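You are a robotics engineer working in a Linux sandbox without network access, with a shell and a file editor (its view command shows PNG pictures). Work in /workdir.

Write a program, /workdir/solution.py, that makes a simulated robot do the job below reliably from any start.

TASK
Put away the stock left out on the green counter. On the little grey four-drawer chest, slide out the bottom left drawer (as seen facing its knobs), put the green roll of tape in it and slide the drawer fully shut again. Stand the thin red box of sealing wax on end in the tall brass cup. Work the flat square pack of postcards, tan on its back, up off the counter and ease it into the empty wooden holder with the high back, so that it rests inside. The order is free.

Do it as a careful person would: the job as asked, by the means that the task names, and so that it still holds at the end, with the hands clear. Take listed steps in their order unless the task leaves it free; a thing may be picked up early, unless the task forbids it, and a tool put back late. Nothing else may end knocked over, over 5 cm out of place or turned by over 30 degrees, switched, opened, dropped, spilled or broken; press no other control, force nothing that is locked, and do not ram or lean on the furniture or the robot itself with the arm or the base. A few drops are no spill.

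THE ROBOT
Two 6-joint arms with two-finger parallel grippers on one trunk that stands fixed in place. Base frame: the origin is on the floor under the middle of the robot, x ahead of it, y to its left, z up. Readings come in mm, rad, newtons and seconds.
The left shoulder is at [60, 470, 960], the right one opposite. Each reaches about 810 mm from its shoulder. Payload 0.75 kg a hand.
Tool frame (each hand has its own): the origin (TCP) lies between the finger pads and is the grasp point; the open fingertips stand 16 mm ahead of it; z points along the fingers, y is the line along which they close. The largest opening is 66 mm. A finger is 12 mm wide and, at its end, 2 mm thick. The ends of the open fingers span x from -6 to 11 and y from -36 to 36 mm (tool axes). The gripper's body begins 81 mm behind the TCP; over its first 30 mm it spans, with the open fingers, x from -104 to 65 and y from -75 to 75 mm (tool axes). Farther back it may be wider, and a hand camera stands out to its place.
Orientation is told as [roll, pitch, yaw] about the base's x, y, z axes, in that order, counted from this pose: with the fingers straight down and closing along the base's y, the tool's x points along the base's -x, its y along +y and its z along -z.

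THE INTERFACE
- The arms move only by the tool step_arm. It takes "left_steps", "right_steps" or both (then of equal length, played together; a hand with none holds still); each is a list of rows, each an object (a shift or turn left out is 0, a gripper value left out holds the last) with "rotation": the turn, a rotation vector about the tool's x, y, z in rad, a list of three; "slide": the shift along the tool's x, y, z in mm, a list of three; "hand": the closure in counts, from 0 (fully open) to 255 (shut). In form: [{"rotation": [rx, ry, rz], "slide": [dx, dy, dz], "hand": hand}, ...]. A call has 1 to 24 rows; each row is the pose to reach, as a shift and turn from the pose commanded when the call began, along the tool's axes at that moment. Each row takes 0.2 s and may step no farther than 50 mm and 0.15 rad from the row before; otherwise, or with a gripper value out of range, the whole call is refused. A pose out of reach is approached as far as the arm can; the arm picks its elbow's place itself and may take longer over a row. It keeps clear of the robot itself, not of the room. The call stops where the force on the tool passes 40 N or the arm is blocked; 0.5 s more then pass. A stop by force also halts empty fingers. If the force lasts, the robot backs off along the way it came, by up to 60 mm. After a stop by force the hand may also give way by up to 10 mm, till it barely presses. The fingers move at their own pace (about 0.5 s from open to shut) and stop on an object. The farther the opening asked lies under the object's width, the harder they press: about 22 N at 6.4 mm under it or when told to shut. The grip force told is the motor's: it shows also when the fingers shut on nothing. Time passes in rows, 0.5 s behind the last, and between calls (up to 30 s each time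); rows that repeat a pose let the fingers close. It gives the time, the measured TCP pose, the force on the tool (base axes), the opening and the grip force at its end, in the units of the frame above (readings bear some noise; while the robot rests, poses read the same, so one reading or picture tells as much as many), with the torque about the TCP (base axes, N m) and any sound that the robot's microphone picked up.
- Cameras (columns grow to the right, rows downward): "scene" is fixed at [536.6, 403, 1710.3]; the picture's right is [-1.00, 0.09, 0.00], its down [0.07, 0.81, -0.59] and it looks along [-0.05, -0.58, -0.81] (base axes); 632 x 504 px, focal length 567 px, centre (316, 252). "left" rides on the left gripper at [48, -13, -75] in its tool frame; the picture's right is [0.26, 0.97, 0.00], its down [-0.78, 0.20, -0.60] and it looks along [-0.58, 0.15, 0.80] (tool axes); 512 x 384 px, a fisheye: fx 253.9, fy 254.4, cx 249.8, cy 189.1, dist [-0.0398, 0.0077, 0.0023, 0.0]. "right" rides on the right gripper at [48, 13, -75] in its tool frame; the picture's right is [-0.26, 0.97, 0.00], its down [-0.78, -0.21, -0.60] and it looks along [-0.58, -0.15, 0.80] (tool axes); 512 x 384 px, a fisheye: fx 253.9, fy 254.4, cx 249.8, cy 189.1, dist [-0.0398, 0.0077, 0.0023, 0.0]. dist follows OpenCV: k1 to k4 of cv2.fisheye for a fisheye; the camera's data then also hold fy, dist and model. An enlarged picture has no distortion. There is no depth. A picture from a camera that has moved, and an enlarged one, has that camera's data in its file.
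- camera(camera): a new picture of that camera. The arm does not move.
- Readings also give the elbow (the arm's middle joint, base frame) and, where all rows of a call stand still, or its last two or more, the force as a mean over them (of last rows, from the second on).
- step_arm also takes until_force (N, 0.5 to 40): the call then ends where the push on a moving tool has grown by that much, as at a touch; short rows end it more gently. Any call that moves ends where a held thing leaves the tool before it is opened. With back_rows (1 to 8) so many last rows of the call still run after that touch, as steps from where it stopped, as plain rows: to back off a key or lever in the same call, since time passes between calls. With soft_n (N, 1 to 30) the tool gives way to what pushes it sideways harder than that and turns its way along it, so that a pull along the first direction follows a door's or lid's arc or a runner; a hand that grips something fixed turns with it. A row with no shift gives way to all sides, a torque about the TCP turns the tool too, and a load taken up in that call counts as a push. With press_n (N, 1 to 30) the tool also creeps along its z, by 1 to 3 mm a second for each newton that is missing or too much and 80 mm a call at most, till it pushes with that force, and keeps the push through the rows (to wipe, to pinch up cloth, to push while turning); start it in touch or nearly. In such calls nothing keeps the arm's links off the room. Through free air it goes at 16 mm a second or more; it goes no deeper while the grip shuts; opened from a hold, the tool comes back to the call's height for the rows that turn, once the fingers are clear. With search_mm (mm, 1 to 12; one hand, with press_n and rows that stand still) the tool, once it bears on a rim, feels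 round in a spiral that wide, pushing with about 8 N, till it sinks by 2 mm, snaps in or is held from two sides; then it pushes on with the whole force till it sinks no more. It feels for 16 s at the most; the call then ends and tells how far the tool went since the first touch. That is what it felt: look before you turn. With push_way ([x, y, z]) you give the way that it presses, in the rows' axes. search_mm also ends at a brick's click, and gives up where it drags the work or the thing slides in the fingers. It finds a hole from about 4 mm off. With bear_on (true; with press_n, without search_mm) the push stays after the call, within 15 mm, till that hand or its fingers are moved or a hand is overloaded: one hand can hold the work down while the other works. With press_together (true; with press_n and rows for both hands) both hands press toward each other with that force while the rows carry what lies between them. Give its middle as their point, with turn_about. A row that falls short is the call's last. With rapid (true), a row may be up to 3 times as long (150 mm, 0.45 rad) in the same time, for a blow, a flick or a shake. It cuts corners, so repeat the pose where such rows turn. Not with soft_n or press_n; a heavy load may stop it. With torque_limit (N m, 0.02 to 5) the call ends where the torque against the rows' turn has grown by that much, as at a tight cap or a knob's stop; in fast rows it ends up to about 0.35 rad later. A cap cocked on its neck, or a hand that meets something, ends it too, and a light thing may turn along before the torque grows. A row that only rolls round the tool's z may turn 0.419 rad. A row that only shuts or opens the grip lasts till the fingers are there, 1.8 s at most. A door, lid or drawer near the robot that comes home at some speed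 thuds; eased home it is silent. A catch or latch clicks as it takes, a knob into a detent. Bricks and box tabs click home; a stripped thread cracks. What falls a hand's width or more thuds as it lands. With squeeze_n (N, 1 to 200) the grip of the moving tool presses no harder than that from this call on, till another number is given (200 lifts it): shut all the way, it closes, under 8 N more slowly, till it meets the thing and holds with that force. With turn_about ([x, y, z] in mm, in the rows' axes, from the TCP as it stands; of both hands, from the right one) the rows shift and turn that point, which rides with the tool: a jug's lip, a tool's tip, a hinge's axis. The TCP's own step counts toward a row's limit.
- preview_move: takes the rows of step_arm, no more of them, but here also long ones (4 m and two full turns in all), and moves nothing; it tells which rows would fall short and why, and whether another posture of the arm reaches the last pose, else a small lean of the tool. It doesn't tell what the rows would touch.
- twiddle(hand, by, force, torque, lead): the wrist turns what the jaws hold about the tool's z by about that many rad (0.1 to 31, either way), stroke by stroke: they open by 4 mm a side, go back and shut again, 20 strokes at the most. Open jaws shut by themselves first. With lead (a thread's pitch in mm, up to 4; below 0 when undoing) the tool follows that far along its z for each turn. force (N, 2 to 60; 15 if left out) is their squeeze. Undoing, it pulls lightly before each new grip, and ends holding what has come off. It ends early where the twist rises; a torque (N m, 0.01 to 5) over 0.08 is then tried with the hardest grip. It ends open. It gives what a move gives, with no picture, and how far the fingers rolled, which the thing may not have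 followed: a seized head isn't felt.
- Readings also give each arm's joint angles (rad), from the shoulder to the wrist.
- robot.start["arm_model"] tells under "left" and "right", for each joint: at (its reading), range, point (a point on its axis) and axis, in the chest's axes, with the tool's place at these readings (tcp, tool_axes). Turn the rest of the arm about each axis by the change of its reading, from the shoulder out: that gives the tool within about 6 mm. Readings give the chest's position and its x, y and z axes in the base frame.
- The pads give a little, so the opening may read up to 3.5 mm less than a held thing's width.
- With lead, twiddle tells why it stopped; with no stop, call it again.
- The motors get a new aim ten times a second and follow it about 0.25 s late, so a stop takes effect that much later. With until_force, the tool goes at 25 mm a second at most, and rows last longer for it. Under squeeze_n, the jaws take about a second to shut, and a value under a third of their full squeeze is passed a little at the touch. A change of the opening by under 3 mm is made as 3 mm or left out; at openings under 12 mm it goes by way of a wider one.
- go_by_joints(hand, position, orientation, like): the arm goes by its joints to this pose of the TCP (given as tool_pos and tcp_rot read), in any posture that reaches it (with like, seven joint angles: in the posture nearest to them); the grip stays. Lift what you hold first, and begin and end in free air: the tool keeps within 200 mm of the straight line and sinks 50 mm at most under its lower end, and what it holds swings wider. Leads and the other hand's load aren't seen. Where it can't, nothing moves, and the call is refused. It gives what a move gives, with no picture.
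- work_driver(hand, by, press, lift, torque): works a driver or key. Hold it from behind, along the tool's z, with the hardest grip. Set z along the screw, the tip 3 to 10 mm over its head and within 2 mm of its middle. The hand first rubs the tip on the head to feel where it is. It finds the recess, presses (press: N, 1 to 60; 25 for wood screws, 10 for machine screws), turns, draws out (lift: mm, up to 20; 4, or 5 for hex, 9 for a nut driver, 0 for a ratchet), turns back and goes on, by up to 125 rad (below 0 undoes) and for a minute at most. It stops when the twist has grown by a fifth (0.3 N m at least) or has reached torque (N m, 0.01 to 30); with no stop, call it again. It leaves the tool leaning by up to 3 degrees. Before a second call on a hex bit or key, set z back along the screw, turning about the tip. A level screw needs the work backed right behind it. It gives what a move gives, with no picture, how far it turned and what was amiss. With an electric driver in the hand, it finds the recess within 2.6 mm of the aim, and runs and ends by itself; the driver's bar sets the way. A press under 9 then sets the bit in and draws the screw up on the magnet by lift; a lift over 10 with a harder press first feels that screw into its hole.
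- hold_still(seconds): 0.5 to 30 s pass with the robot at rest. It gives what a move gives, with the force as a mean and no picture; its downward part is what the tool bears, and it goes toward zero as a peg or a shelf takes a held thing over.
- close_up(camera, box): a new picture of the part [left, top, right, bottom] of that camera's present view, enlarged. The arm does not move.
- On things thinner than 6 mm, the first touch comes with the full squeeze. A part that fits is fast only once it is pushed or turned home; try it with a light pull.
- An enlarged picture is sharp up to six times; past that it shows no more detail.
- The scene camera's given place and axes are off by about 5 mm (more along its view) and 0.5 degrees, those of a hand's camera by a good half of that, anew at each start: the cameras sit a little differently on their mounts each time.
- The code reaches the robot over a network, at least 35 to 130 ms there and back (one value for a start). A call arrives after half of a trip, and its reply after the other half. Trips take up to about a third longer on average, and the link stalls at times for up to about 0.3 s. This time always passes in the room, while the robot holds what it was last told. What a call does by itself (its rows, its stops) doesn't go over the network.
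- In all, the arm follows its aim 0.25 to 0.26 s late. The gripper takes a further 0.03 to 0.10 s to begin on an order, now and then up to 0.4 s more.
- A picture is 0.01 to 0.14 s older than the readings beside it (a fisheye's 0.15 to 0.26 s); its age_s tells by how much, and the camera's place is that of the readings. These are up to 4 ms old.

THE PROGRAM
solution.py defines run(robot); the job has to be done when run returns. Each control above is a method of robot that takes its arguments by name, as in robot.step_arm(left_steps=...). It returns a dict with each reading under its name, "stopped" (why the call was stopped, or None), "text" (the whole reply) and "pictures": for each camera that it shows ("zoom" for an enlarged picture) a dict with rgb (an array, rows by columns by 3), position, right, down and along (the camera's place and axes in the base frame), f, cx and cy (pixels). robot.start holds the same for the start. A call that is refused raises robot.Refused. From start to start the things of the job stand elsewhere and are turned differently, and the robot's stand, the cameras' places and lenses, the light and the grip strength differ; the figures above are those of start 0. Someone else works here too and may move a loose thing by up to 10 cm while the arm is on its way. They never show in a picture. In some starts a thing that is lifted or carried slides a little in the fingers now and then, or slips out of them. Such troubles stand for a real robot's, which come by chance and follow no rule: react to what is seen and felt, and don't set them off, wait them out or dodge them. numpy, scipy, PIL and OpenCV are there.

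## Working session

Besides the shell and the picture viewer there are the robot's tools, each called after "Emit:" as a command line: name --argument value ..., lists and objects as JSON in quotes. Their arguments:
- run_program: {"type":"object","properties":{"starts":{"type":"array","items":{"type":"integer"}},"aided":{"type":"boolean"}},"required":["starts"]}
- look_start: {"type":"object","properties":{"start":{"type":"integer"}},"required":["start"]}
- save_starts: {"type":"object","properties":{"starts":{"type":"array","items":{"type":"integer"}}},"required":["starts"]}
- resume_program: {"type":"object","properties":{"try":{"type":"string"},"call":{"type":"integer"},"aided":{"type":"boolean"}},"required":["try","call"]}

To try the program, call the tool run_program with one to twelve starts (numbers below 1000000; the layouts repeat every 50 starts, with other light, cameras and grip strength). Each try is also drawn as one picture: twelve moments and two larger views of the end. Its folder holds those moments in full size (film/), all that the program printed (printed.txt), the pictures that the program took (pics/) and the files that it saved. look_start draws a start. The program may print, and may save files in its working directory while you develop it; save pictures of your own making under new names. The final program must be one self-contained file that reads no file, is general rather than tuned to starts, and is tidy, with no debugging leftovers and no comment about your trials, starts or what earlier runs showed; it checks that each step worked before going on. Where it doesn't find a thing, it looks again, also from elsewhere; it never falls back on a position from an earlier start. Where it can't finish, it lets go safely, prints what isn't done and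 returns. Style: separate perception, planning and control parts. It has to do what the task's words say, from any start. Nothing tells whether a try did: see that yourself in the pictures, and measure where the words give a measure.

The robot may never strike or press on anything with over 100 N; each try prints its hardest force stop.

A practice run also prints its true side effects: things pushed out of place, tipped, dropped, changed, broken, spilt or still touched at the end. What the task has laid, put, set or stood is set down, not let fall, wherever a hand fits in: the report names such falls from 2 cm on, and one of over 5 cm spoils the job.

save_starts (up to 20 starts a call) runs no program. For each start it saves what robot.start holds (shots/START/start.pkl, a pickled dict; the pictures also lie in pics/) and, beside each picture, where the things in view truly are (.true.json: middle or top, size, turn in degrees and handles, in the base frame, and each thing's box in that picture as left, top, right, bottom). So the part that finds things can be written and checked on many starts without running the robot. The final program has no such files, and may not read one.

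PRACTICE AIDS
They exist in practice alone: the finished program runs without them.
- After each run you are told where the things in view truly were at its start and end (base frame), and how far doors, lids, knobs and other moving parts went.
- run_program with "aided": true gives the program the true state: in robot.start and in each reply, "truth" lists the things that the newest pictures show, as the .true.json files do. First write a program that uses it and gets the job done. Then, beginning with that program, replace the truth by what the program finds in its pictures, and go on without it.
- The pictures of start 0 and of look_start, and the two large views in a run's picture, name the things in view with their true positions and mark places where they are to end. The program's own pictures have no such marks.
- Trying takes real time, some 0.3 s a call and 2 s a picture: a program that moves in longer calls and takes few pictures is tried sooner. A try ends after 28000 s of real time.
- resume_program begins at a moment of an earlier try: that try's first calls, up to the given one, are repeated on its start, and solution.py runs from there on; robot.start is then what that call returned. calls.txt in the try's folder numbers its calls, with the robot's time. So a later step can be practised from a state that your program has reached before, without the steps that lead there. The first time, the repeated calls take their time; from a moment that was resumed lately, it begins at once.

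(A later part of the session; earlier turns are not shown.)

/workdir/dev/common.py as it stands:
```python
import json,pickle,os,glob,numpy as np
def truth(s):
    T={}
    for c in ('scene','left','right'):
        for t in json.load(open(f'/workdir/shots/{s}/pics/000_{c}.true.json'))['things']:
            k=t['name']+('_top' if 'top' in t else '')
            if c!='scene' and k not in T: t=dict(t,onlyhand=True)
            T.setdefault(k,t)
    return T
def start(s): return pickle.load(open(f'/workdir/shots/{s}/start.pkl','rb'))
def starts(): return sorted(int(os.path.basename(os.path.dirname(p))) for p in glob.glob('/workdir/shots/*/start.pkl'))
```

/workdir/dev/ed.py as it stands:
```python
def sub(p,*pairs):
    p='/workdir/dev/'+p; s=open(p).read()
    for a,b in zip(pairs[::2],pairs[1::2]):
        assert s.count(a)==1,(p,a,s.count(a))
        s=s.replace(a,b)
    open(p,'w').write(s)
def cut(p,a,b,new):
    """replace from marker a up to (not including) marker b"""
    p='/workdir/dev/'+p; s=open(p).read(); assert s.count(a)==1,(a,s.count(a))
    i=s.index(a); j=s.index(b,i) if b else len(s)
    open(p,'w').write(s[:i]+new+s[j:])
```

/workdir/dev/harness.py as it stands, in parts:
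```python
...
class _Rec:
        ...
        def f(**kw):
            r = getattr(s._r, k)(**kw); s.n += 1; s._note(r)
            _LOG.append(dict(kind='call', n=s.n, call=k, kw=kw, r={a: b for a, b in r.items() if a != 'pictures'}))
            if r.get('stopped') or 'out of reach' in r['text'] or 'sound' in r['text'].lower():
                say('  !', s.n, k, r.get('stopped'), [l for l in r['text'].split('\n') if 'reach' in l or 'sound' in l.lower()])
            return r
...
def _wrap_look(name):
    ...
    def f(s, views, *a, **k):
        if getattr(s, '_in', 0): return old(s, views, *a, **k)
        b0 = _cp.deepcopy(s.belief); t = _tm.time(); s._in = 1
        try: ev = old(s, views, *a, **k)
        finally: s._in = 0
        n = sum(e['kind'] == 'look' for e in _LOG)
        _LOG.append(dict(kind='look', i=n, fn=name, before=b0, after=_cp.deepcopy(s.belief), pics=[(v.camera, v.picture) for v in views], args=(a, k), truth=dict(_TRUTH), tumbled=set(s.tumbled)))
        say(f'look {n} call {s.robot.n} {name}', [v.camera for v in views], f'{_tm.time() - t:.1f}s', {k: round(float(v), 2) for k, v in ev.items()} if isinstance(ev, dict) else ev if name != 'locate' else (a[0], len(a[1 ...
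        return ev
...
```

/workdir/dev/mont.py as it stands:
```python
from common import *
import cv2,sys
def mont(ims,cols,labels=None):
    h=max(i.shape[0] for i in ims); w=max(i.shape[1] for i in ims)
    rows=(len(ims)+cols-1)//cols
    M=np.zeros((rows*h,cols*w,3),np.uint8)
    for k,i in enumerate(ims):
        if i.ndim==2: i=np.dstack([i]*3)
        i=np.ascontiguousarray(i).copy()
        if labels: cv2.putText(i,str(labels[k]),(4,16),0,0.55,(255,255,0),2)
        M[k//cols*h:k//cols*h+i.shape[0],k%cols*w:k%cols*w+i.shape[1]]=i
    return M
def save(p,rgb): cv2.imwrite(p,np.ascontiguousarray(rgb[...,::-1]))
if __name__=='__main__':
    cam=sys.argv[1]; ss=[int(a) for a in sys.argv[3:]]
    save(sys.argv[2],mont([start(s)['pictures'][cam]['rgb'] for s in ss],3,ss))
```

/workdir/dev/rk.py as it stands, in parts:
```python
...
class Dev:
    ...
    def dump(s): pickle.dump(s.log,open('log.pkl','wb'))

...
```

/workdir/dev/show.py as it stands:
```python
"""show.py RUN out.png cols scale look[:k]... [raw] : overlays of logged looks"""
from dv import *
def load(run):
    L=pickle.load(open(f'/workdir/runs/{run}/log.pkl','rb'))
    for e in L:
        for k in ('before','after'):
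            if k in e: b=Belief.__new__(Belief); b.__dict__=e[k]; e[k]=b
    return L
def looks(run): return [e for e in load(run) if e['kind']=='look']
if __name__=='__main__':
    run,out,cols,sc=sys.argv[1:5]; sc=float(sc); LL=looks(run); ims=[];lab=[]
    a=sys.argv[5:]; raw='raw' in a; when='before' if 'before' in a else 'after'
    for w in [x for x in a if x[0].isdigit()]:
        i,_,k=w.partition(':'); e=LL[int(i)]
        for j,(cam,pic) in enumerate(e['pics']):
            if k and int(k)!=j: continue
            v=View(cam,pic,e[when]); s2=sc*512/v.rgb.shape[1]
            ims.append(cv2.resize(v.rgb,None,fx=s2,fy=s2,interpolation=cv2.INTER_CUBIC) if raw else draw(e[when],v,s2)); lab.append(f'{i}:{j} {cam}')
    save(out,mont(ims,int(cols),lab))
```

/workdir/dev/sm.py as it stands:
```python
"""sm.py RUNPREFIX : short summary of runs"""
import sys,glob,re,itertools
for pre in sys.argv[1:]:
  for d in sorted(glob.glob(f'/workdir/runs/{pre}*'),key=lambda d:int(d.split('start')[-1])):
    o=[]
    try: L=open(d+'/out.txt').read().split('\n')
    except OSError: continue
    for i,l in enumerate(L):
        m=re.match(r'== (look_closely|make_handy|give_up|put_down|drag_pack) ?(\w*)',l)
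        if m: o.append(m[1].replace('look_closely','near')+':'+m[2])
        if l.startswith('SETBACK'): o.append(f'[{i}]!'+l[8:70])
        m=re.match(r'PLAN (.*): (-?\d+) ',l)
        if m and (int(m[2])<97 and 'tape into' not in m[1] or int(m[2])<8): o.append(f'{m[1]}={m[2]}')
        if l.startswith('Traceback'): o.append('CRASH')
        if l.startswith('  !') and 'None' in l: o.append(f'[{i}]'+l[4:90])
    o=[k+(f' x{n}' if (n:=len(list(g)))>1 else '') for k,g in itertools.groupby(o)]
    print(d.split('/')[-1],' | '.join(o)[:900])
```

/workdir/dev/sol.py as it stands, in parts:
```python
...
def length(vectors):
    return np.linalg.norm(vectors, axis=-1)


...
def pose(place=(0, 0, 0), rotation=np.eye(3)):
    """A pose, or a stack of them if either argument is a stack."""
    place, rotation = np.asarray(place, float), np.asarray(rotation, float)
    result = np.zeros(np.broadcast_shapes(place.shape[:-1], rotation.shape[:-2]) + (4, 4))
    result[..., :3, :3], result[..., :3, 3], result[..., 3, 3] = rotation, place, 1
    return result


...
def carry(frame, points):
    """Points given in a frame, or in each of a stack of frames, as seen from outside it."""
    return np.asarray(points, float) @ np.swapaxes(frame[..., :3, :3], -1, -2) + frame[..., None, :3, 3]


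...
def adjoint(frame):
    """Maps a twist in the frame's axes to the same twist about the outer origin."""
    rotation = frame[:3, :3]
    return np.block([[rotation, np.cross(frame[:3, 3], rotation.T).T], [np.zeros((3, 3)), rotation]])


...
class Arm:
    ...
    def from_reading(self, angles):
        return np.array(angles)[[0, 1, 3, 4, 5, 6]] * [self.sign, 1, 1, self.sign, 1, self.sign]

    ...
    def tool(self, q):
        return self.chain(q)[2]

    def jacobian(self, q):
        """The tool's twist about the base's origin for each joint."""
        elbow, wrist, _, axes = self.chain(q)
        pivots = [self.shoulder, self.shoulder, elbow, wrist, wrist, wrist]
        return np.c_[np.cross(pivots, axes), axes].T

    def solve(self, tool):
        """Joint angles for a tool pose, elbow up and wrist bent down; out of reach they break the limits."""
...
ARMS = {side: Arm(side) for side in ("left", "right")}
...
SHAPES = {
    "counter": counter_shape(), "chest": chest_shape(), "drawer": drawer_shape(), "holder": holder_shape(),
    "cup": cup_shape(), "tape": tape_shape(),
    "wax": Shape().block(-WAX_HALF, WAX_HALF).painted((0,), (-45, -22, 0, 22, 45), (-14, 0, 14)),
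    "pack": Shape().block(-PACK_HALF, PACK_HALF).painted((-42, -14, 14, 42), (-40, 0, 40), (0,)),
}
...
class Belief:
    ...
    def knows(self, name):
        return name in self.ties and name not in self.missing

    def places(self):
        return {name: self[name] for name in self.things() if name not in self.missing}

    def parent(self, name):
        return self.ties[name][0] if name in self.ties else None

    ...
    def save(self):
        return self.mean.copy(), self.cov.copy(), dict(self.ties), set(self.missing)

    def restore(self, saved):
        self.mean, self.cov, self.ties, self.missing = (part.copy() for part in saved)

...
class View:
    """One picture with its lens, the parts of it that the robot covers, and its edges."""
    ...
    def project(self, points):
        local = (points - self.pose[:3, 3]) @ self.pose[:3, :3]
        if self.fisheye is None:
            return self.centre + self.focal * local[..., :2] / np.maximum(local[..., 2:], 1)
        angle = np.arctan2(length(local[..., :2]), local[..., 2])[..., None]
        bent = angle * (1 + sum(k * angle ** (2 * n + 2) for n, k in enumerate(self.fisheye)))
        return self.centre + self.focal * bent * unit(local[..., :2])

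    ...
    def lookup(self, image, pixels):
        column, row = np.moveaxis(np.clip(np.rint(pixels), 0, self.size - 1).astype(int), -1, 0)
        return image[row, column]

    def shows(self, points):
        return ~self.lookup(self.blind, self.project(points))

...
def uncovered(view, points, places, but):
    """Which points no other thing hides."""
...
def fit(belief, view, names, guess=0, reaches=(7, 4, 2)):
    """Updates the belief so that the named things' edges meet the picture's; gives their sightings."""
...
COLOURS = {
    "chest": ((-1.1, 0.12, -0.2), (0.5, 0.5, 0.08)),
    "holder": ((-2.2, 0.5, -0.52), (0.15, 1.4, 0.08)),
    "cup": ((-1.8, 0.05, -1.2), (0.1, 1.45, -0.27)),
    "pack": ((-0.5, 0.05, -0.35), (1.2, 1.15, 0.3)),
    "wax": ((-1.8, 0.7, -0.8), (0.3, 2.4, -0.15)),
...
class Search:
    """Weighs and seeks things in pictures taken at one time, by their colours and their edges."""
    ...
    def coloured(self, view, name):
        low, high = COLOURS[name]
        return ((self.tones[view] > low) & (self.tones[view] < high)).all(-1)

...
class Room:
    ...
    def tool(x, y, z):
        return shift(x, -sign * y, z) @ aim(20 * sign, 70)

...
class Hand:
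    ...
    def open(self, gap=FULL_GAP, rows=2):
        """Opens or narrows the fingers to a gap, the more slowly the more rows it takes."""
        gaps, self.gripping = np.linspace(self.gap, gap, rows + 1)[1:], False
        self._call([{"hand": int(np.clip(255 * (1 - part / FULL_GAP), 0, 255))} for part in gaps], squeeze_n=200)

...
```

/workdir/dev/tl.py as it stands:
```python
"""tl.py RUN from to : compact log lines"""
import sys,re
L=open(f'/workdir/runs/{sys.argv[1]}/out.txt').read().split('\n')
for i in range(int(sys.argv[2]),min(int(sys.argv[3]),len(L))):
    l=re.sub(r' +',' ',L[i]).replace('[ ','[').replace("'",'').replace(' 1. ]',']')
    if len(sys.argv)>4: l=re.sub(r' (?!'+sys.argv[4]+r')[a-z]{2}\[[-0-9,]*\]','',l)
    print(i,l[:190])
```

```bash
cd /workdir/dev; python3 sm.py 016
```

```text
016_start11 [13]!there is no room to stand the wax in the cup | make_handy:wax | put_down:left | put the wax down=96 | [81]!the left arm was stopped: stopped in row 3 (left hand): the fo | near:wax | [172]!the right arm was stopped: stopped in row 4 (right hand): the  | [188]!the right arm was stopped: stopped in row 4 (right hand): the  | put_down:right | put the tape down=70
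016_start39 stand the wax in the cup=95 | [173]!there is no room to take the pack | make_handy:pack | drag_pack:
016_start41 [13]!there is no room to stand the wax in the cup | make_handy:wax | put_down:left | put the wax down=96 | give_up:pack | near:pack
016_start43 near:wax | near:cup | near:tape x11 | [125]!the tape is not to be seen | near:tape x12 | [242]!the tape is not to be seen
016_start45 [97]!the tape has moved | [207]!the right arm was stopped: stopped in row 5 (right hand): the 
016_start47 [93]!the tape has moved | near:tape | near:holder
```

```bash
cd /workdir/dev; cat > /tmp/e.py <<'E'
from ed import *
sub('harness.py',"args=(a, k), ","args=([[tuple(p) for p in x] if name == 'locate' and isinstance(x, list) else x for x in a], k), ")
E
./py /tmp/e.py; grep "^look" ../runs/016_start43/out.txt | sed -n '1,4p;20,32p' | cut -c1-200; ls ../runs/016_start43/pics | sed -n '1,400p' | grep -v json | awk 'NR>38 && NR<56' | tr '\n' ' '; python3 tl.py 016_start11 74 90 wa | cut -c1-150;  python3 tl.py 016_start11 162 192 ta | cut -c1-150
```

```text
look 0 call 0 take_in ['scene'] 1.8s {'chest': 0.3, 'holder': 0.0, 'cup': 0.33, 'pack': 0.41, 'wax': 0.29, 'tape': 0.29}  ch[9,9,0] pa[8,9,1] wa[6,10,0] cu[9,10,0] ta[8,9,0]
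look 1 call 0 track ['left', 'right'] 1.5s {'tape'}  ch[6,6,0] pa[4,7,1] wa[4,9,0] cu[6,8,0] ta[4,7,1]
look 2 call 0 take_in ['scene', 'left', 'right'] 21.4s {'chest': 0.67, 'holder': 0.15, 'cup': 0.44, 'pack': 1.54, 'wax': 0.54, 'tape': 0.61}  ch[7,3,0] ho[5,3,0] pa[5,4,1] wa[5,5,0] cu[7,4,0] ta[5,4,1
look 3 call 10 take_in ['scene', 'scene', 'left', 'right'] 3.8s {'holder': 0.22, 'wax': 0.53}  ch[5,1,0] ho[4,2,0] pa[3,3,1] wa[5,4,0] cu[6,2,0] ta[4,2,1]
look 19 call 54 locate ['left', 'scene'] 0.9s ('wax', 10, 0.22, '[-21.7  -0.5  37.9   1. ]') {'holder'} ch[6,-1,0] pa[4,2,1] wa[5,0,1] cu[7,0,0] ta[5,1,1]
look 20 call 57 take_in ['left', 'scene'] 1.3s {'holder': -0.07} {'holder'} ch[6,-1,0] pa[5,2,1] wa[6,1,2] cu[7,0,0] ta[5,1,1]
look 21 call 57 locate ['left', 'scene'] 0.9s ('wax', 10, 0.25, '[-21.7  -0.6  37.9   1. ]') {'holder'} ch[6,-1,0] pa[5,2,1] wa[6,1,2] cu[7,0,0] ta[5,1,1]
look 22 call 62 take_in ['left', 'scene'] 2.6s {'holder': -0.11, 'wax': 0.26} {'holder'} ch[6,-1,0] pa[5,2,1] wa[6,-1,4] cu[7,0,0] ta[5,1,1]
look 23 call 69 take_in ['scene', 'scene', 'left', 'right'] 5.5s {'holder': 0.55, 'tape': 0.38}  ch[6,-1,0] ho[5,1,0] pa[5,2,1] wa[7,0,3] cu[7,0,0] ta[6,1,1]
look 24 call 72 take_in ['left', 'scene'] 0.9s {'pack': -0.01, 'tape': 0.11}  ch[6,-1,0] ho[5,1,0] pa[5,2,1] wa[6,0,3] cu[8,0,0] ta[6,1,1]
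look 25 call 77 take_in ['right', 'scene'] 1.2s {'tape': 0.0} {'tape'} ch[6,-2,0] ho[4,0,0] pa[4,1,1] wa[6,0,3] cu[7,-1,0]
look 26 call 80 take_in ['right', 'scene'] 0.7s {'tape': 0.0} {'tape'} ch[6,-2,0] ho[3,-1,0] pa[4,1,1] wa[6,-1,2] cu[7,-1,0]
look 27 call 85 take_in ['left', 'scene'] 0.9s {'pack': 0.13, 'tape': 0.07} {'tape'} ch[6,-2,0] ho[3,-1,0] pa[4,1,1] wa[6,-1,2] cu[7,-1,0]
look 28 call 88 take_in ['left', 'scene'] 2.0s {'tape': 0.27}  ch[5,-2,0] ho[3,-1,0] pa[3,1,1] wa[6,0,2] cu[7,-1,0] ta[4,1,1]
look 29 call 91 take_in ['left', 'scene'] 2.2s {'pack': -0.01, 'tape': 0.14}  ch[5,-2,0] ho[3,0,0] pa[3,1,0] wa[6,0,2] cu[7,0,0] ta[4,1,1]
look 30 call 96 take_in ['right', 'scene'] 0.7s {'tape': 0.0} {'tape'} ch[5,-1,0] ho[3,0,0] pa[3,2,1] wa[6,0,2] cu[7,0,0]
look 31 call 99 take_in ['right', 'scene'] 0.7s {'tape': 0.0} {'tape'} ch[6,-1,0] ho[3,0,0] pa[4,2,1] wa[6,1,2] cu[7,0,0]
089_zoom.png 093_right.png 095_zoom.png 097_right.png 098_zoom.png 103_left.png 104_zoom.png 107_left.png 108_zoom.png 110_left.png 111_zoom.png 116_right.png 117_zoom.png 120_right.png 121_zoom.png 126_left.png 127_zoom.png 74  l 68 rows 8 to [691.5 95.3 1001.9] err [-0.1 0.4 -1.2] F [-33. 15. -6.] gap 13.2 
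75 look 26 call 70 take_in [left, scene] 0.8s {holder: 0.02} {holder} wa[6,0,1]
76 look 27 call 70 locate [left, scene] 2.0s (wax, 10, 0.32, [-31.5 -0.2 34.1]) {holder} wa[6,0,1]
77  l 71 rows 8 to [696.3 92.6 971.5] err [-0.2 -0.2 0.3] F [-33. 15. -4.] gap 13.2 touch
78 == let_go left 23.2 (call 71)
79 == confirm left wax (call 72)
80  ! 73 step_arm stopped in row 3 (left hand): the force on the tool passed its limit at 40 N (the readings are from after the stop); the commanded p
81 SETBACK the left arm was stopped: stopped in row 3 (left hand): the force on the tool passed its limit at 40 N (the readings are from after the sto
82  l 74 rows 9 to [676.7 113.8 1012.5] err [18.2 -15.8 -34.9] F [8. -4. -1.] gap 23.1 touch
83 == recover (call 74)
84  l 75 rows 9 to [672.5 98. 1022.4] err [-0.6 -0.6 -3.9] F [32. -17. 3.] gap 23.1 touch
85 == stow_wax (call 75)
86 == find wax (call 75)
87 PLAN rest the arm: 160 [260, 290, 1100] 0.0s
88  l 77 rows 26 to [260.1 290.6 1101.2] err [0.6 1.5 0.3] F [9. -8. 6.] gap 23.1 
89 look 28 call 82 take_in [scene, scene, left, right] 10.6s {holder: 0.69, wax: 0.56} wa[4,4,8]
162 == lower right drawer (call 150)
163 PLAN put the tape into the drawer: 13 [135, 27, -4, 34, 59, -4, -11, 55] 20.2s
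164  r 151 rows 14 to [513.2 -45.2 976.3] err [0.4 -2.8 -1.3] F [-19. -19. -6.] gap 14.5 
165 look 49 call 153 take_in [right, scene] 0.5s {} ta[1,-1,3]
166 look 50 call 153 locate [right, scene] 1.2s (tape, 10, 0.34, [3. 0.6 23.4]) ta[2,0,4]
167 PLAN put the tape into the drawer: 13 [-45, 26, -4, 21, 64, 19, -19, 69] 13.7s
168  r 154 rows 12 to [524.9 -36.8 981.7] err [1.5 -3.6 -0.7] F [-24. -25. -8.] gap 14.5 
169 look 51 call 156 take_in [right, scene] 0.5s {} ta[-1,-2,3]
170 look 52 call 156 locate [right, scene] 1.4s (tape, 10, 0.24, [3. 0.4 23.2]) ta[-1,-3,3]
171  ! 157 step_arm stopped in row 4 (right hand): the force on the tool passed its limit at 40 N (the readings are from after the stop); the commande
172 SETBACK the right arm was stopped: stopped in row 4 (right hand): the force on the tool passed its limit at 40 N (the readings are from after the 
173  r 158 rows 4 to [528.5 -40.9 965.8] err [-1.7 -2.1 8. ] F [11. 12. 5.] gap 14.5 
174 == recover (call 158)
175  r 159 rows 9 to [486.1 -22.6 994.3] err [-0.6 -3.5 -4.4] F [14. 16. -0.] gap 14.5 touch
176 == stow_tape (call 159)
177 == slide_drawer 50.0 (call 159)
178 == lower right drawer (call 159)
179 PLAN put the tape into the drawer: 11 [135, 29, -7, 37, 58, -5, -1, 59] 17.6s
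180  r 160 rows 11 to [516.3 -50.2 973.7] err [0.3 -2.5 0.6] F [4. 5. 6.] gap 14.5 
181 look 53 call 162 take_in [right, scene] 0.6s {} ta[1,-3,5]
182 look 54 call 162 locate [right, scene] 1.4s (tape, 10, 0.29, [2.9 0.5 24.2]) ta[2,-2,4]
183 PLAN put the tape into the drawer: 13 [-45, 26, -4, 23, 64, 21, -26, 68] 17.2s
184  r 163 rows 12 to [524.4 -36.6 981.9] err [1.3 -2.8 0. ] F [-25. -25. -10.] gap 14.5 
185 look 55 call 165 take_in [right, scene] 0.5s {} ta[-2,-4,2]
186 look 56 call 165 locate [right, scene] 1.3s (tape, 10, 0.28, [2.9 0.3 23.3]) ta[-1,-4,3]
187  ! 166 step_arm stopped in row 4 (right hand): the force on the tool passed its limit at 40 N (the readings are from after the stop); the commande
188 SETBACK the right arm was stopped: stopped in row 4 (right hand): the force on the tool passed its limit at 40 N (the readings are from after the 
189  r 167 rows 4 to [528.1 -38.8 966.7] err [-1.2 -2.5 1.1] F [3. 4. -1.] gap 14.5 
190 == recover (call 167)
191  r 168 rows 9 to [491.5 -41.3 1003.1] err [0.3 -2.3 -2.4] F [20. 23. 4.] gap 14.5 touch
```

```bash
cd /workdir/dev; cat > /tmp/a.py <<'E'
from dv import *
from show import load
for run in ['011_start8','012_start0','012_start4','013_start1','013_start13','015_start2','015_start5','015_start18','015_start35']:
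  L=[e for e in load(run) if e['kind']=='call']
  for side in ARMS:
    arm=ARMS[side]; R=[]
    for p,e in zip(L,L[1:]):
        if e['call']!='step_arm' or side+'_steps' not in e['kw'] or 'slide' not in e['kw'][side+'_steps'][0]: continue
        r=e['r']; q=arm.from_reading(r[side+'_joint angles']); dq=q-arm.from_reading(p['r'][side+'_joint angles'])
        F=np.array(r[side+'_ft_force']); M=np.array(r[side+'_wrist_torque'])*1000+np.cross(arm.tool(q)[:3,3],F)
        R.append(np.r_[arm.jacobian(q).T@np.r_[F,M]/1000,dq,length(F),q[2]])
    R=np.array(R); o=[]
    for j in range(6):
        up,dn=R[R[:,6+j]>0.02,j],R[R[:,6+j]<-0.02,j]; o.append(f'{np.median(up):.2f}/{np.median(dn):.2f}')
    k=R[:,12].argmax(); print(run[4:],side[0],*o,'| max',R[k,12].round(),R[k,13].round(2),R[k,:5])
E
./py /tmp/a.py; python3 - <<'E'
from PIL import Image
import glob
fs=sorted(glob.glob('/workdir/runs/016_start43/pics/*.png')); print([f[-13:-4] for f in fs[26:42]])
E
```

```text
Traceback (most recent call last):
  File "/tmp/a.py", line 9, in <module>
    r=e['r']; q=arm.from_reading(r[side+'_joint angles']); dq=q-arm.from_reading(p['r'][side+'_joint angles'])
                                                                                 ~~~~~~^^^^^^^^^^^^^^^^^^^^^^
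KeyError: 'left_joint angles'
['/060_zoom', '/066_left', '/067_zoom', '/070_left', '/071_zoom', '/076_left', '/077_zoom', '082_scene', '/083_zoom', '/084_left', '085_right', '/088_left', '/089_zoom', '093_right', '/095_zoom', '097_right']
```

```bash
cd /workdir/dev; sed -i "s/if e\['kind'\]=='call'\]/if e['kind']=='call' and 'left_joint angles' in e['r']]/" /tmp/a.py; ./py /tmp/a.py; python3 - <<'E'
from PIL import Image
d='/workdir/runs/016_start43/pics/'
fs=['082_scene','083_zoom','084_left','088_left','089_zoom','103_left']
c=Image.new('RGB',(1800,960))
for i,f in enumerate(fs): c.paste(Image.open(d+f+'.png').resize((600,480)),(i%3*600,i//3*480))
c.save('/tmp/a.png')
E
```

```text
start8 l 0.58/-0.11 -0.62/3.97 -1.94/3.06 0.17/-0.02 -0.23/1.79 0.03/-0.01 | max 19.0 1.56 [ 1.77  2.96 -2.25 -0.5  -2.44]
start8 r 0.68/-0.97 0.04/-0.23 -3.41/4.29 0.15/-0.42 -0.31/0.83 0.01/0.02 | max 33.0 0.68 [-1.21  4.    7.5   0.07  6.29]
start0 l 0.84/-0.03 0.47/0.72 -3.68/3.91 0.11/0.01 0.72/2.02 0.05/-0.05 | max 33.0 0.66 [ 0.15  3.06  6.08 -0.14  4.58]
start0 r 1.35/-0.67 0.17/-0.30 -4.09/4.41 0.03/-0.31 -0.76/0.10 0.04/-0.00 | max 39.0 0.51 [ 4.29 -1.76 -5.77  0.32 -7.31]
start4 l -0.03/0.20 -2.05/2.61 -2.06/3.13 0.04/-0.14 -0.94/0.32 0.00/-0.01 | max 24.0 1.26 [ 0.09  0.15 -5.49  0.24 -4.29]
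start4 r 1.42/0.19 -1.00/0.91 -4.35/3.92 -0.33/0.06 -0.77/2.07 -0.03/0.04 | max 32.0 0.67 [ 0.84  3.44  6.5  -0.1   4.99]
start1 l -0.81/0.30 -1.21/-0.09 -3.32/3.90 0.41/0.05 -0.15/-0.31 0.02/-0.03 | max 30.0 0.78 [ 1.14  2.51  6.18 -0.27  4.79]
start1 r 0.22/0.29 -0.50/-0.18 -3.65/4.41 0.01/-0.21 -1.77/0.89 0.02/-0.01 | max 30.0 0.65 [-1.38  3.2   6.16 -0.    5.19]
start13 l -0.66/-0.32 -2.32/-0.53 -2.97/4.41 0.61/0.07 -0.50/-2.11 0.01/-0.07 | max 30.0 0.72 [-0.67  4.44  7.8   0.03  6.37]
start13 r 0.06/-0.26 0.19/-0.37 -4.34/4.74 -0.04/-0.01 -2.92/3.52 0.03/0.01 | max 35.0 0.56 [-3.    3.3   6.39  0.12  6.47]
start2 l 0.62/-0.16 -1.10/1.80 -3.54/3.95 0.02/0.05 -1.13/2.15 0.02/-0.01 | max 27.0 1.16 [-0.06 -0.75 -6.41 -0.25 -4.84]
start2 r 0.03/-0.01 -0.54/-0.09 -4.10/3.68 0.02/0.01 -1.91/2.85 0.01/0.01 | max 35.0 0.64 [ 0.67 -2.56 -6.83 -0.05 -6.46]
start5 l -1.15/0.41 -1.43/0.52 -3.00/3.28 0.36/0.17 -0.56/-0.11 0.00/-0.01 | max 28.0 0.75 [ 1.18  2.31  5.51 -0.45  4.24]
start5 r 0.06/0.36 -0.70/-0.29 -4.46/3.81 0.13/-0.07 -2.85/1.19 0.06/-0.02 | max 33.0 0.69 [-0.24  3.84  7.35  0.3   6.1 ]
start18 l -0.34/-0.07 0.75/-0.04 -3.98/4.89 0.27/0.01 0.29/-0.44 -0.01/0.01 | max 33.0 0.58 [-0.13  4.38  7.03 -0.21  5.88]
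start18 r -0.11/0.24 -1.31/-0.01 -2.60/2.59 0.28/-0.20 -1.95/0.86 0.02/-0.01 | max 38.0 0.57 [-0.25 -2.05 -6.3   0.07 -6.32]
start35 l -0.93/0.02 0.05/0.21 -3.50/3.75 0.19/0.01 0.16/-0.40 0.03/-0.02 | max 24.0 1.14 [ 2.34  2.73 -2.52 -0.4  -3.56]
start35 r 0.57/-0.04 -0.45/-0.29 -4.12/3.87 0.09/-0.36 -2.71/1.82 0.01/-0.01 | max 38.0 0.68 [-0.02 -1.34 -6.23 -0.13 -5.58]
```

View /tmp/a.png

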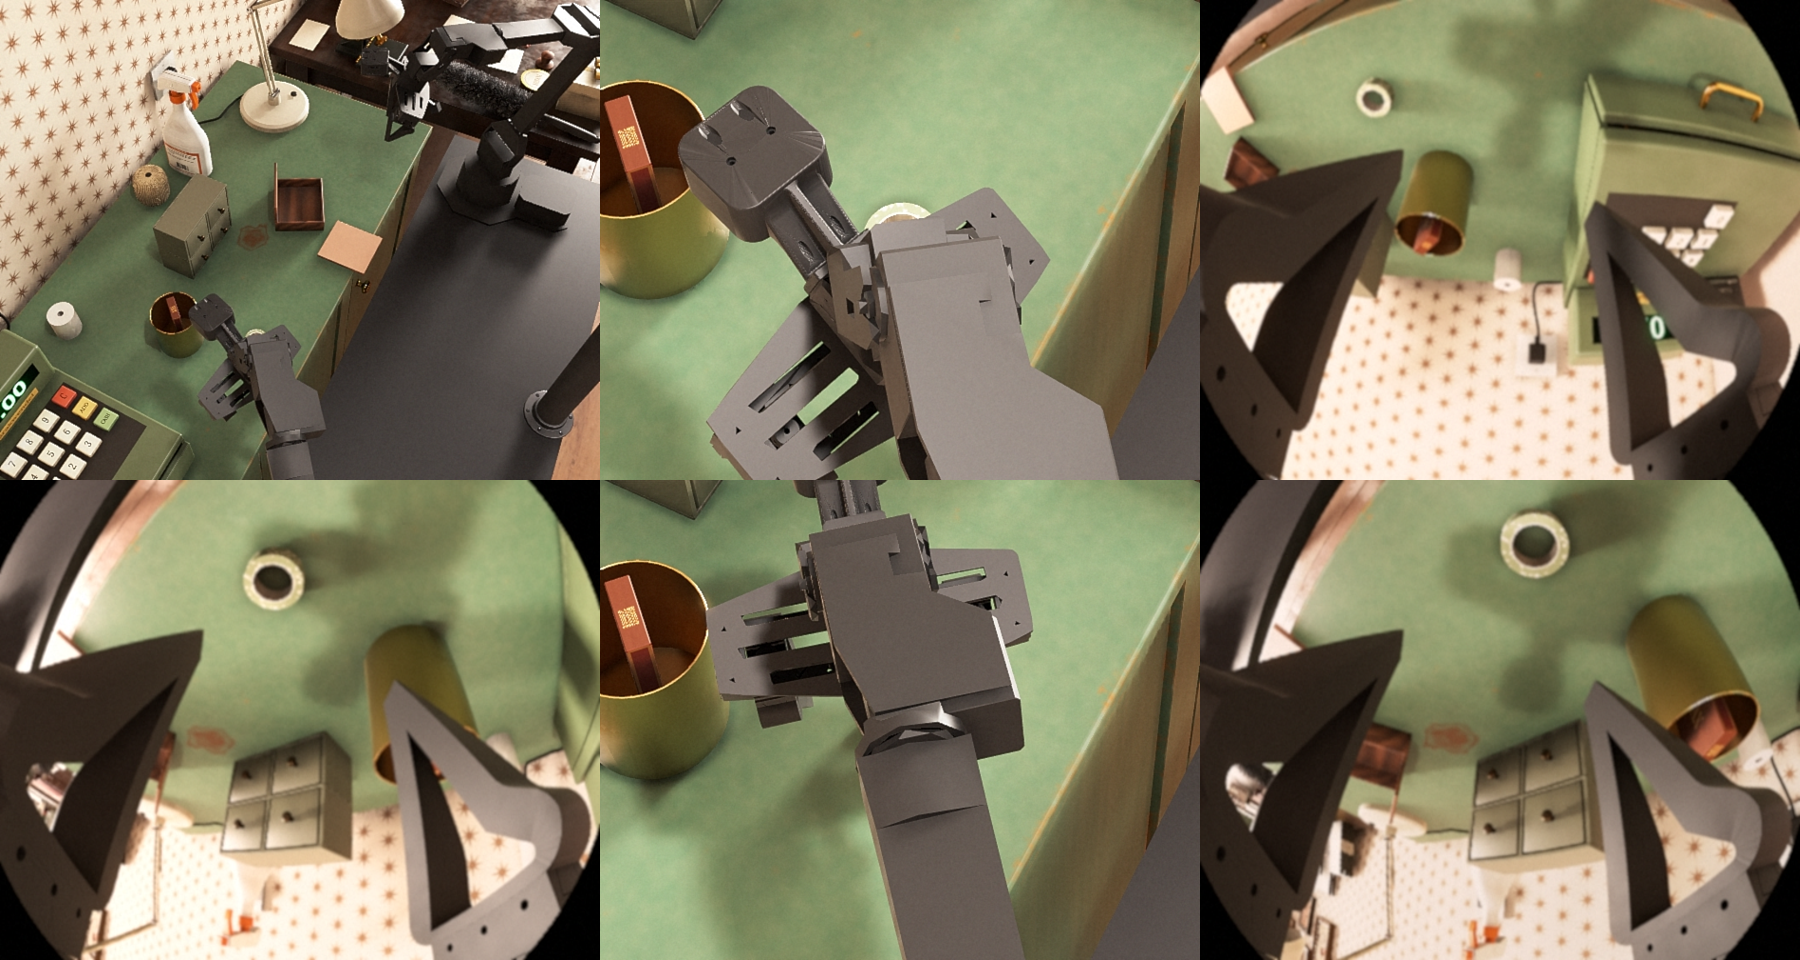

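```bash
cd /workdir/dev; cat > /tmp/a.py <<'E'
from dv import *
from show import load
D={}
for run in ['011_start8','012_start0','012_start4','013_start1','013_start13','015_start2','015_start5','015_start18','015_start35']:
  L=[e for e in load(run) if e['kind']=='call' and 'left_joint angles' in e['r']]
  for side in ARMS:
    arm=ARMS[side]
    for p,e in zip(L,L[1:]):
        if e['call']!='step_arm' or side+'_steps' not in e['kw'] or 'slide' not in e['kw'][side+'_steps'][0]: continue
        r=e['r']; q=arm.from_reading(r[side+'_joint angles']); dq=q-arm.from_reading(p['r'][side+'_joint angles'])
        if np.abs(dq[1:3]).min()>0.02: D.setdefault(run[4:]+side[0],[]).append((side,q,dq,np.array(r[side+'_ft_force'])))
pickle.dump(D,open('/tmp/fr.pkl','wb'))
def M(side,q,mode,lam):
    arm=ARMS[side]; J=adjoint(pose(-arm.tool(q)[:3,3]))@arm.jacobian(q); J[:3]/=1000
    if mode==0: J=J[:3]
    else: J[3:]*=mode
    return np.linalg.solve(J@J.T+lam**2*np.eye(len(J)),J)[:3]
for mode in (0,0.1,0.3,1):
  for lam in (0,0.02,0.05):
    res=[];T=[]
    for k,d in D.items():
        A=np.concatenate([M(s,q,mode,lam)*np.tanh(dq/0.01) for s,q,dq,F in d]); y=np.concatenate([F for *_,F in d]); w=np.ones(len(y))
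        for _ in range(6): t=np.linalg.lstsq(A*w[:,None],y*w,rcond=None)[0]; w=1/np.sqrt(1+((A@t-y)/2)**2)
        res+=list(np.abs(A@t-y)); T.append(t)
    print(mode,lam,np.percentile(res,[50,75,90]),np.median(T,0),np.std(T,0))
E
./py /tmp/a.py
```

```text
0 0 [2.42 5.26 8.63] [ 0.27 -2.17 -5.14  0.38 -0.07  0.  ] [0.87 0.49 1.69 1.04 1.04 0.  ]
0 0.02 [2.43 5.22 8.64] [ 0.26 -2.2  -5.18  0.37 -0.08  0.  ] [0.87 0.49 1.7  1.05 1.05 0.  ]
0 0.05 [2.41 5.17 8.65] [ 0.26 -2.36 -5.36  0.34 -0.14  0.  ] [0.85 0.5  1.74 1.09 1.09 0.  ]
0.1 0 [0.99 2.29 4.01] [-0.29 -2.39 -1.66 -0.08 -0.08 -0.02] [0.07 0.16 0.2  0.16 0.18 0.09]
0.1 0.02 [0.98 1.85 3.23] [-0.28 -2.48 -2.06 -0.02 -0.3  -0.05] [0.07 0.16 0.23 0.2  0.2  0.11]
0.1 0.05 [1.69 3.2  6.16] [-0.22 -2.59 -2.77  0.3  -0.26 -0.23] [0.31 0.24 0.7  1.04 0.41 0.47]
0.3 0 [0.99 2.29 4.01] [-0.29 -2.39 -1.66 -0.08 -0.08 -0.02] [0.07 0.16 0.2  0.16 0.18 0.09]
0.3 0.02 [0.92 2.1  3.69] [-0.3  -2.44 -1.78 -0.06 -0.11 -0.01] [0.06 0.16 0.19 0.15 0.16 0.09]
0.3 0.05 [1.25 2.26 3.55] [-0.23 -2.65 -2.3   0.06 -0.48 -0.12] [0.14 0.22 0.34 0.25 0.3  0.18]
1 0 [0.99 2.29 4.01] [-0.29 -2.39 -1.66 -0.08 -0.08 -0.02] [0.07 0.16 0.2  0.16 0.18 0.09]
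1 0.02 [0.92 2.18 3.73] [-0.31 -2.43 -1.75 -0.06 -0.09 -0.01] [0.06 0.16 0.19 0.15 0.17 0.09]
1 0.05 [1.11 2.05 3.31] [-0.25 -2.64 -2.16  0.02 -0.39 -0.1 ] [0.1  0.2  0.28 0.18 0.24 0.12]
```

```bash
cd /workdir/dev; cat > st.py <<'E'
"""st.py runs... : support and colour share of rightly placed things"""
from dv import *
from show import looks
R=[]
for run in sys.argv[1:]:
  for e in looks(run):
    if e['fn']!='take_in' or not e['args'][0] or not e['args'][0][0]: continue
    b=e['after']; views=[View(c,p,b) for c,p in e['pics']]; S=Search(b,views)
    for name in COLOURS:
        if not b.knows(name) or b.parent(name): continue
        for v in views:
            sv=b.save(); s=fit(b,v,[name],reaches=(5,2)).get(name)
            if s is not None and S.tones[v] is not None and s.share>0.7 and len(s.points)>20:
                pts=carry(b[name],SHAPES[name].paint); pts=pts[v.shows(pts)&uncovered(v,pts,b.places(),name)]
                if len(pts)>2: R.append((run,name,v.camera!='scene',s.support,v.lookup(S.coloured(v,name),v.project(pts)).mean(),v.lookup(S.tones[v],v.project(pts))))
            b.restore(sv)
pickle.dump(R,open('/tmp/st.pkl','wb'))
for name in COLOURS:
  for hand in (False,True):
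    r=[x for x in R if x[1]==name and x[2]==hand]; T=np.concatenate([x[5] for x in r])
    print(name,'hand' if hand else 'scene',len(r),'support',np.percentile([x[3] for x in r],[3,10,50]),'colour',np.percentile([x[4] for x in r],[3,10,50]),'tones',np.percentile(T,3,axis=0),np.percentile(T,97,axis=0))
E
./py st.py 012_start0 012_start4 013_start1 013_start13 015_start2 015_start5 015_start18 015_start35
```

```text
chest scene 70 support [0.64 0.73 0.79] colour [0.92 0.92 1.  ] tones [-0.78  0.28 -0.17] [0.32 0.45 0.02]
chest hand 42 support [0.48 0.5  0.59] colour [0.81 0.92 1.  ] tones [-0.63  0.21 -0.14] [0.29 0.4  0.04]
holder scene 59 support [0.51 0.54 0.65] colour [0.89 1.   1.  ] tones [-1.61  0.72 -0.44] [-0.28  1.26 -0.06]
holder hand 32 support [0.4  0.41 0.47] colour [0.99 1.   1.  ] tones [-1.31  0.75 -0.44] [-0.24  1.22 -0.04]
cup scene 81 support [0.53 0.56 0.66] colour [0.7  0.78 1.  ] tones [-1.31  0.25 -0.99] [-0.15  1.35 -0.27]
cup hand 48 support [0.27 0.31 0.5 ] colour [0.92 0.92 1.  ] tones [-1.41  0.25 -0.92] [-0.37  1.32 -0.38]
pack scene 62 support [0.76 0.82 0.87] colour [1. 1. 1.] tones [ 0.06  0.32 -0.22] [0.46 0.94 0.05]
pack hand 65 support [0.61 0.63 0.76] colour [1. 1. 1.] tones [ 0.04  0.15 -0.16] [0.45 0.73 0.15]
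wax scene 45 support [0.47 0.52 0.75] colour [0.87 1.   1.  ] tones [-1.38  0.75 -0.65] [-0.03  2.08 -0.24]
wax hand 45 support [0.35 0.38 0.57] colour [0.71 0.87 1.  ] tones [-1.29  0.69 -0.57] [-0.06  1.99 -0.27]
tape scene 48 support [0.56 0.62 0.73] colour [0.88 0.88 1.  ] tones [-0.94  0.1  -0.26] [0.54 0.5  0.16]
tape hand 55 support [0.5  0.52 0.65] colour [1. 1. 1.] tones [-0.68  0.11 -0.13] [0.45 0.46 0.14]
```

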